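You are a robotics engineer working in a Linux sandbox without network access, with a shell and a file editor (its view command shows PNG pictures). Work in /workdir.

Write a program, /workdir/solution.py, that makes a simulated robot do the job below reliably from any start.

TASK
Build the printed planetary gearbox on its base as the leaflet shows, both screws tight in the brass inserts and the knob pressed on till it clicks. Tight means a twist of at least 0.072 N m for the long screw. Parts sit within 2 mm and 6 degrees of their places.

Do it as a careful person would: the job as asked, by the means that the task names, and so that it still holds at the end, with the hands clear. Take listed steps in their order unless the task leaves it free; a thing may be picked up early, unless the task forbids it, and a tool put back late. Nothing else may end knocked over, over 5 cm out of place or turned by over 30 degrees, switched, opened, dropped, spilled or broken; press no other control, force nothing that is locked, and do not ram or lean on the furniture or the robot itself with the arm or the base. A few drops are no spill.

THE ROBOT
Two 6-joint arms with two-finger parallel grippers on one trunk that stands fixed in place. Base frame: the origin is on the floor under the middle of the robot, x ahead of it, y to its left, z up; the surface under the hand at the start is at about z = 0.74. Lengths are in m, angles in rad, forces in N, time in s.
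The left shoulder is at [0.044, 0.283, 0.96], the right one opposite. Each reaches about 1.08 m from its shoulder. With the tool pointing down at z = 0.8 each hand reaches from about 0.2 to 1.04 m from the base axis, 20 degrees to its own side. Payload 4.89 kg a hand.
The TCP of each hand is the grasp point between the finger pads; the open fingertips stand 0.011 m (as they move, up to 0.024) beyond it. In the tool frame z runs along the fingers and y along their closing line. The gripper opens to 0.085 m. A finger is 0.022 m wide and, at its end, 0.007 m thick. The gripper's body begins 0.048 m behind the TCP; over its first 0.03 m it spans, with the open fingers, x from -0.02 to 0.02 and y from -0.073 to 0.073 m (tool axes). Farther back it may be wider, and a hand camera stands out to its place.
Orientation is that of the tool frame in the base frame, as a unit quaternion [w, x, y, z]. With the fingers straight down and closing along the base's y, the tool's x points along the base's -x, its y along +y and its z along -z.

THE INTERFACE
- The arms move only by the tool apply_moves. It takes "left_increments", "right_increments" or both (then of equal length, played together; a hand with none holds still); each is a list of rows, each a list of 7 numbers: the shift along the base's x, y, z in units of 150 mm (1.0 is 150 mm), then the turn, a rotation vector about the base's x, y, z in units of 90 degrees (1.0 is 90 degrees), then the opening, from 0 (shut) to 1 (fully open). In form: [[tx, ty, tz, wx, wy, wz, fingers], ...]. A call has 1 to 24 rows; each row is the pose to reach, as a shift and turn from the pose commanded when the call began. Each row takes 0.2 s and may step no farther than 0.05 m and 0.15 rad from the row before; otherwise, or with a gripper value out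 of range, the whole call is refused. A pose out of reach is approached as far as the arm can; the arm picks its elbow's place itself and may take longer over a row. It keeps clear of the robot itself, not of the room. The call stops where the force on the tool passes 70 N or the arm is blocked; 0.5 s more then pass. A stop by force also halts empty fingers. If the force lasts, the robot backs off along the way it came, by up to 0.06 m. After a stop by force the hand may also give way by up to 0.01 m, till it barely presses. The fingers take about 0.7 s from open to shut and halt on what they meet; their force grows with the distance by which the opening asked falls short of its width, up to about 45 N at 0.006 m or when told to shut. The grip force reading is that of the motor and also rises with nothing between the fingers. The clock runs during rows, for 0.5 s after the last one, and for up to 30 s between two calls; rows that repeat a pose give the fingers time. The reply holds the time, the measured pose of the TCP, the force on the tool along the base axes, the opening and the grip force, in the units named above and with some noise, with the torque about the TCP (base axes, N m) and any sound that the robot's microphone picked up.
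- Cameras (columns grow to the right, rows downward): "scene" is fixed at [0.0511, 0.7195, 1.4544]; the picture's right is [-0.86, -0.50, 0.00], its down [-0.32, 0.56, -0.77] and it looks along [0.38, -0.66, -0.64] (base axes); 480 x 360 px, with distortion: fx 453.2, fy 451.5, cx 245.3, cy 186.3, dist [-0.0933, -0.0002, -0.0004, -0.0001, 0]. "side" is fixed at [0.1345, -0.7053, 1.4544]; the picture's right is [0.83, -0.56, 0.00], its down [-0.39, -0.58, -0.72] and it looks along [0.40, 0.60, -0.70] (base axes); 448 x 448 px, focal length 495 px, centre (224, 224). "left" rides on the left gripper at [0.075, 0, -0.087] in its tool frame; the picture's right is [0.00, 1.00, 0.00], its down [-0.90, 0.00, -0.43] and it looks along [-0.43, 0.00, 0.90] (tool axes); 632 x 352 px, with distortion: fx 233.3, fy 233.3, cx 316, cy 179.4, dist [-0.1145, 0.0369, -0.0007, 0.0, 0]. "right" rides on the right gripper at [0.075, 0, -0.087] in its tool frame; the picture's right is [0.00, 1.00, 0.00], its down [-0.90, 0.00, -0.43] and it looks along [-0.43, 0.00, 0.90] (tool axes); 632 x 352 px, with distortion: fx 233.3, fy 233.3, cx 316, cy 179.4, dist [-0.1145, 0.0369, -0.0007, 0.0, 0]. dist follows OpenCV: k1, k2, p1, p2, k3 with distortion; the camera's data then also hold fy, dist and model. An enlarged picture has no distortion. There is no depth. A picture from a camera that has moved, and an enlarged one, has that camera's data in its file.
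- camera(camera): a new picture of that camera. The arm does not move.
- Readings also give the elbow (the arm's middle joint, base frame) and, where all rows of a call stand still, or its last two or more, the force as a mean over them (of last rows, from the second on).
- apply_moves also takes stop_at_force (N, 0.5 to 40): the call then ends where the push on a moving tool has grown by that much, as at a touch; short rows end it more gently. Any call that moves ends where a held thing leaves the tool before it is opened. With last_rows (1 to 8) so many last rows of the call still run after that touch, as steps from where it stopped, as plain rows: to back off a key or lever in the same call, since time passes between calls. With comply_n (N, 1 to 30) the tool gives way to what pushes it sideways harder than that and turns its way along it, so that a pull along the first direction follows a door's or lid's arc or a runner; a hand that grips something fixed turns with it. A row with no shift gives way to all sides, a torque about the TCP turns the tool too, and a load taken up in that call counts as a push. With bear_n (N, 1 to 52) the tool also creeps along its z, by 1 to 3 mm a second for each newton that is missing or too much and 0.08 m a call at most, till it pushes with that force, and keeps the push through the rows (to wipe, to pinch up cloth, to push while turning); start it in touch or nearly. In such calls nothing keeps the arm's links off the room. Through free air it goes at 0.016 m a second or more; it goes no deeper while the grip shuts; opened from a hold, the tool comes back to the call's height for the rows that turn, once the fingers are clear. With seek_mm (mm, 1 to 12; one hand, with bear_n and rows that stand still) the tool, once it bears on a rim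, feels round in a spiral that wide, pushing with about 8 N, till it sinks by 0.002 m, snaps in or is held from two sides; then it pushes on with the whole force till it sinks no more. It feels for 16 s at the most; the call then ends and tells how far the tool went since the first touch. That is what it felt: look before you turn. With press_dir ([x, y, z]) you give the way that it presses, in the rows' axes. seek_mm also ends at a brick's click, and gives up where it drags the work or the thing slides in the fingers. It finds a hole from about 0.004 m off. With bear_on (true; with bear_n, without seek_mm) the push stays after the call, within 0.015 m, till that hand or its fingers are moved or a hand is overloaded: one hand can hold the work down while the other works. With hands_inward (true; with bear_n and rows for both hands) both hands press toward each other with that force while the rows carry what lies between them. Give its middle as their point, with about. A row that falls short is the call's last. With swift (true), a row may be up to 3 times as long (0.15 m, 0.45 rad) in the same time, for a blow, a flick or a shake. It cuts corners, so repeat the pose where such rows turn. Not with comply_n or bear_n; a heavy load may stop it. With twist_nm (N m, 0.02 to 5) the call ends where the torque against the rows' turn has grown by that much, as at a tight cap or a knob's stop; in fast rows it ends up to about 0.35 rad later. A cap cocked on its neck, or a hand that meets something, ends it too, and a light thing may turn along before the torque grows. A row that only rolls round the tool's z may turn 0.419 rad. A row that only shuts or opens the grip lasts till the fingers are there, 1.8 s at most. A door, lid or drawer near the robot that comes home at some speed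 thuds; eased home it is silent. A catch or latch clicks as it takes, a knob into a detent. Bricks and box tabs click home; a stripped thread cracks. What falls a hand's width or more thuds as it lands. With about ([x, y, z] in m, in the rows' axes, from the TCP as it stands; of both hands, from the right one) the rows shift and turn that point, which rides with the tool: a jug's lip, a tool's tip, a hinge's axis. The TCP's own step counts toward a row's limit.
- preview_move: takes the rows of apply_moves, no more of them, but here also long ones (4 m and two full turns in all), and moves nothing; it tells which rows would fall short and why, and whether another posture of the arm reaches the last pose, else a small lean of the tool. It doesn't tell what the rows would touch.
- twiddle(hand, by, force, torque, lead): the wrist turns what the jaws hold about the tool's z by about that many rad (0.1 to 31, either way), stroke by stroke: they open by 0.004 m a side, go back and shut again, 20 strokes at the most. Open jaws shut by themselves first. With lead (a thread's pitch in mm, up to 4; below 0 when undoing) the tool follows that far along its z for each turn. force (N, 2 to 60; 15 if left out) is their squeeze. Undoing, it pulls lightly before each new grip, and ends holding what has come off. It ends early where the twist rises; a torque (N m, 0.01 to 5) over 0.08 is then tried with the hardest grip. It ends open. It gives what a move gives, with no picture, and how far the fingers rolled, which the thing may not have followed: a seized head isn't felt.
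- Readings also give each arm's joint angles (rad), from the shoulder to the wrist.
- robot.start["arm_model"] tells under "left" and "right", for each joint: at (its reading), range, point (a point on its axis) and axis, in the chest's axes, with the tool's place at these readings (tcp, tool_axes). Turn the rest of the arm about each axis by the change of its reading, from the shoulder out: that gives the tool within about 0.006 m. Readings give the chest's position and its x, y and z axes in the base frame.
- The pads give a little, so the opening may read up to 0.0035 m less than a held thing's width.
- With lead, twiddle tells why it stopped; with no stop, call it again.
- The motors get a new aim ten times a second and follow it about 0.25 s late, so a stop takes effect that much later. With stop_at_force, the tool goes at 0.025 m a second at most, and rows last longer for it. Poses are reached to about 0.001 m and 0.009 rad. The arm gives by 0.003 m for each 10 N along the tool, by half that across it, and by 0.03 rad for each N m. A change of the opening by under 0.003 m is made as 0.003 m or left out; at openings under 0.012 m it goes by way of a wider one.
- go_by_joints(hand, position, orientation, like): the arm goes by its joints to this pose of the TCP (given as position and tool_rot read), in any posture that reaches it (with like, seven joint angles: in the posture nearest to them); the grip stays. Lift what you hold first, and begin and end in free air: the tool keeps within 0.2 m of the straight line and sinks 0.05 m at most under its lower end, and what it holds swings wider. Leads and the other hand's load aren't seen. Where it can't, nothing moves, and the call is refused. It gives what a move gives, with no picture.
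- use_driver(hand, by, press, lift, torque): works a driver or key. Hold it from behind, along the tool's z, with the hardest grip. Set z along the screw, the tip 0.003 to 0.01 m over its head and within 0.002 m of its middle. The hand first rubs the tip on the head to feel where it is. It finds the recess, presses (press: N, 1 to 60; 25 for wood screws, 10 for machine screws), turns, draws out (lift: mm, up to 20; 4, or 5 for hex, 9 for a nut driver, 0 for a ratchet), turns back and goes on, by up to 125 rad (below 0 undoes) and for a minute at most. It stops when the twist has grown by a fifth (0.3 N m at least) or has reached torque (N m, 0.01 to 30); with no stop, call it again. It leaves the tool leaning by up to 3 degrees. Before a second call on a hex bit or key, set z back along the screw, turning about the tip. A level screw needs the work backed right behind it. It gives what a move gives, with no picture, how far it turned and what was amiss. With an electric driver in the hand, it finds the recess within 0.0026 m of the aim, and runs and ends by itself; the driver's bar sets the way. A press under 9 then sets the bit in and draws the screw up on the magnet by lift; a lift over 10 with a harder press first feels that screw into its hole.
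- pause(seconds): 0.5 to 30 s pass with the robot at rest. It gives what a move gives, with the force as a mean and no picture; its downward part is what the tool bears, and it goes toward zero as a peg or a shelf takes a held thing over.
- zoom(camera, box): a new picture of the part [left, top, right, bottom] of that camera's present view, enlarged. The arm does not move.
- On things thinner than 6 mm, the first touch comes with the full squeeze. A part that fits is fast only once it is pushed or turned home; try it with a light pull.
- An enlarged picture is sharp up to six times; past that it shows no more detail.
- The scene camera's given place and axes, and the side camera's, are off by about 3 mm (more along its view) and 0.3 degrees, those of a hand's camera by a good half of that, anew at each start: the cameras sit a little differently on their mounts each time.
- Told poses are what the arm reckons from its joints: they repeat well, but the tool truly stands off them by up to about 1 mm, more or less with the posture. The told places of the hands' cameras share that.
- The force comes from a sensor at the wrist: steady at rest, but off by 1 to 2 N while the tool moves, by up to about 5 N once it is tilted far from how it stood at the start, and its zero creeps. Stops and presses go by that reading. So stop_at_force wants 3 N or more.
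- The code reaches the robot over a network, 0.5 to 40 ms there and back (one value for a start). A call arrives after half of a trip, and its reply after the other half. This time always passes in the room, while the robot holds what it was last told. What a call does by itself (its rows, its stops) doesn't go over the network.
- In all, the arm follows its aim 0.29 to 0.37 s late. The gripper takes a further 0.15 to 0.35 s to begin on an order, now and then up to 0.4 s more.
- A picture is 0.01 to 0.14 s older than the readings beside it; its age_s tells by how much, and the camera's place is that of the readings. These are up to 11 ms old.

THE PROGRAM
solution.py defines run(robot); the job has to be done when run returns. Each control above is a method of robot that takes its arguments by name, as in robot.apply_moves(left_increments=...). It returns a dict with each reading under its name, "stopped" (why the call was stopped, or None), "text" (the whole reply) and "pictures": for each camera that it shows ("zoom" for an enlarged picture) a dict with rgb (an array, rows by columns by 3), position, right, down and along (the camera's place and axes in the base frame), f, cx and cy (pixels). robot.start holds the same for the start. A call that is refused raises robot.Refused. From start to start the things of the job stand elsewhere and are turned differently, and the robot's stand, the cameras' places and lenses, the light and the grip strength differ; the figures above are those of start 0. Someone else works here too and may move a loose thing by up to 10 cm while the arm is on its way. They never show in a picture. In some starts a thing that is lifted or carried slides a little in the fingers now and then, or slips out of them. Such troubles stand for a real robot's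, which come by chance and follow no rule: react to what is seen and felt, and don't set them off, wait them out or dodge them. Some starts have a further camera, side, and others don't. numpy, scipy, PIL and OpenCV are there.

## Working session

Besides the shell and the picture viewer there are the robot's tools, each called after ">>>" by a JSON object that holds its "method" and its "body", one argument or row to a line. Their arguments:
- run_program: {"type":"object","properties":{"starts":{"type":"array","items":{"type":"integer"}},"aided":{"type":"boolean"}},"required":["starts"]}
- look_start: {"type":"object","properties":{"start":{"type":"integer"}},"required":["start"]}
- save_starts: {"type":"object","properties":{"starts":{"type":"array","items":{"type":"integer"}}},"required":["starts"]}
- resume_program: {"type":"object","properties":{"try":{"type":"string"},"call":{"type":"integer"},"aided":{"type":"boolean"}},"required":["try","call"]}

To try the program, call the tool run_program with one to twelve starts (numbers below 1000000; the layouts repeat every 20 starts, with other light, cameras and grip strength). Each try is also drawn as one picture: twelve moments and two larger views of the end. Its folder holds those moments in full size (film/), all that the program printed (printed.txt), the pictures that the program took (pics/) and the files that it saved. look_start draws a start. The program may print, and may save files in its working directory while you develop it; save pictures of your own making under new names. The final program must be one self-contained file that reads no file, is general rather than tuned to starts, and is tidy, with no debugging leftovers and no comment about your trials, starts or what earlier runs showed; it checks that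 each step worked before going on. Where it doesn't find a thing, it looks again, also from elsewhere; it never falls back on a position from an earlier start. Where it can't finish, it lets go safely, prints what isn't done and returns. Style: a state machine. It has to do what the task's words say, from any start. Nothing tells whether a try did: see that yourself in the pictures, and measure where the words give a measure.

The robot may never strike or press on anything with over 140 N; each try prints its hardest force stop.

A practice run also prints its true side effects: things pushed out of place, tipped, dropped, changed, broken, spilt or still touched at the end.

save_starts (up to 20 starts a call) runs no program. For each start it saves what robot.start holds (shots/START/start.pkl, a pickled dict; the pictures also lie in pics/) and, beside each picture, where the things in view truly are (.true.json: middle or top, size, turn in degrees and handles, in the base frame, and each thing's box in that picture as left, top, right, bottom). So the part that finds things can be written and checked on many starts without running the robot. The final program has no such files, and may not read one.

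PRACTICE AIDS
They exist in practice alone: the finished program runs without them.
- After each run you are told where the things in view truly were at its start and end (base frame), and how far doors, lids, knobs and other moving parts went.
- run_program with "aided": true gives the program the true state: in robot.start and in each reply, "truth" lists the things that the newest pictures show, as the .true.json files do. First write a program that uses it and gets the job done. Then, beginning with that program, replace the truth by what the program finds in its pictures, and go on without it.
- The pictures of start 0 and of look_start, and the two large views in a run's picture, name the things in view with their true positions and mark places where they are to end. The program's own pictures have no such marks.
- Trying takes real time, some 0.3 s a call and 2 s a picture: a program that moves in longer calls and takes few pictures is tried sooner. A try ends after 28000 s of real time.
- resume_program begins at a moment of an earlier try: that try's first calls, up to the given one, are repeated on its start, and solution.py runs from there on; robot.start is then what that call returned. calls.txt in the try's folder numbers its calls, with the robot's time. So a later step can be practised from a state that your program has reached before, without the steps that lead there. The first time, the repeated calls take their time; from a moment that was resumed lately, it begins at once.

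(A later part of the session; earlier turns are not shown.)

View /workdir/v/a.jpg

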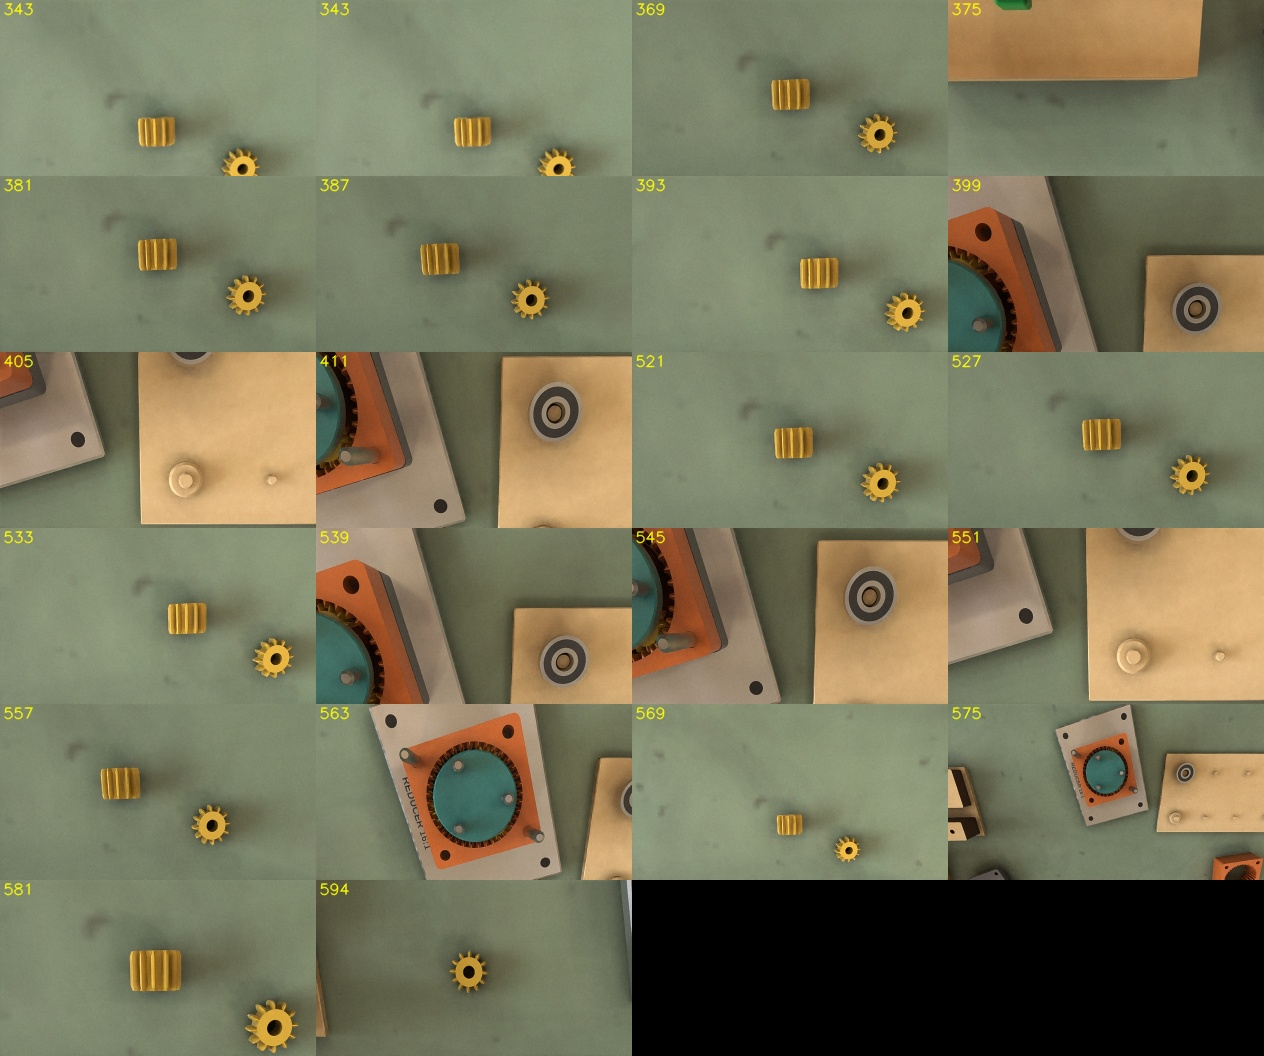

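```bash
cd /workdir; echo; awk '/== press \[the knob/{f=1} f' runs/030_start108/log.txt | grep -v "joints allow a turn about the tool's z of: \[[-0-9., ]*\]$" | cut -c1-190 | head -9; python3 - <<'E'
import glob
for r in ['030_start108']+['038_start%d'%n for n in range(164,172)]+['039_start%d'%n for n in range(172,180)]:
    L=[l.split() for l in open(f'/workdir/runs/{r}/calls.txt')]; t=[float(l[1]) for l in L]
    z=max(i for i,l in enumerate(L) if l[3]=='zoom')
    print(r,' '.join('%s%.1f'%('z' if L[i][3]=='zoom' else '',t[i]-t[i-1]) for i in range(z-8,z+1)))
E
cmp solution.py runs/039_start179/solution.py && cmp solution.py runs/038_start164/solution.py && echo same file
```

```text
== press [the knob] call 553 t=1001 real 3195 cpu 113
      go<press             #554 r [ 449.05   -8.38  887.35] yaw   19.8 tilt  0.2 err   0.6   0.5  -0.2 F   0.7   0.1  -0.0 w 12.2 
      go<press             #555 r [ 448.85   -8.68  881.55] yaw   19.8 tilt  0.2 err   0.4   0.2   8.0 F   0.8  -0.1   0.8 w 12.2 STOP
      #556 apply_moves: heard: snap
      bear<press           #556 r [ 449.85   -7.88  879.45] yaw   19.8 tilt  0.1 err   1.4   1.0  -2.1 F  -1.8  -2.0  30.4 w 13.0 
      go<press             #557 r [ 447.35  -10.18  901.85] yaw   19.8 tilt  0.3 err  -1.1  -1.3  -6.7 F   0.9  -0.0  -0.1 w 12.2 
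== check [the knob] call 557 t=1009 real 3227 cpu 113
      go<rise              #558 r [ 447.45  -10.18  932.15] yaw   19.8 tilt  0.2 err   0.1   0.0   0.3 F   0.0   0.1  -0.4 w 12.2 
    check          #559 [ 449.08   -8.43  833.68] yaw    5.0 tilt  0.1 share 0.53  moved  0.65  0.43  0.68
030_start108 2.8 1.6 1.8 2.0 2.1 2.2 1.8 1.4 z0.0
038_start164 2.8 1.5 1.8 2.0 2.1 2.3 1.8 1.4 z0.1
038_start165 2.9 1.5 1.9 2.1 2.0 2.3 1.9 1.5 z0.0
038_start166 1.8 2.1 2.3 2.2 1.9 1.4 z0.0 2.5 z0.0
038_start167 2.9 1.6 1.8 2.1 2.0 2.3 1.8 1.4 z0.0
038_start168 2.8 1.5 1.9 2.0 2.2 2.3 1.8 1.5 z0.1
038_start169 2.9 1.7 1.9 2.1 2.2 2.3 1.9 1.5 z0.0
038_start170 2.9 1.4 1.8 2.0 2.1 2.2 1.8 1.4 z0.0
038_start171 3.0 1.6 1.8 2.0 2.2 2.2 1.8 1.4 z0.0
039_start172 2.9 1.7 1.9 2.2 2.1 2.3 1.9 1.5 z0.1
039_start173 2.9 1.4 1.8 2.0 2.0 2.2 1.8 1.4 z0.1
039_start174 1.8 2.1 2.2 2.2 1.9 1.4 z0.1 2.3 z0.1
039_start175 2.8 1.6 1.8 2.0 2.0 2.2 1.8 1.4 z0.1
039_start176 3.0 1.7 1.9 2.2 2.2 2.3 1.9 1.6 z0.0
039_start177 2.8 1.8 1.9 2.0 2.1 2.2 1.8 1.5 z0.0
039_start178 1.9 2.1 2.1 2.3 1.9 1.5 z0.0 2.5 z0.0
039_start179 2.8 1.6 1.9 2.0 2.2 2.2 1.8 1.4 z0.0
same file
```

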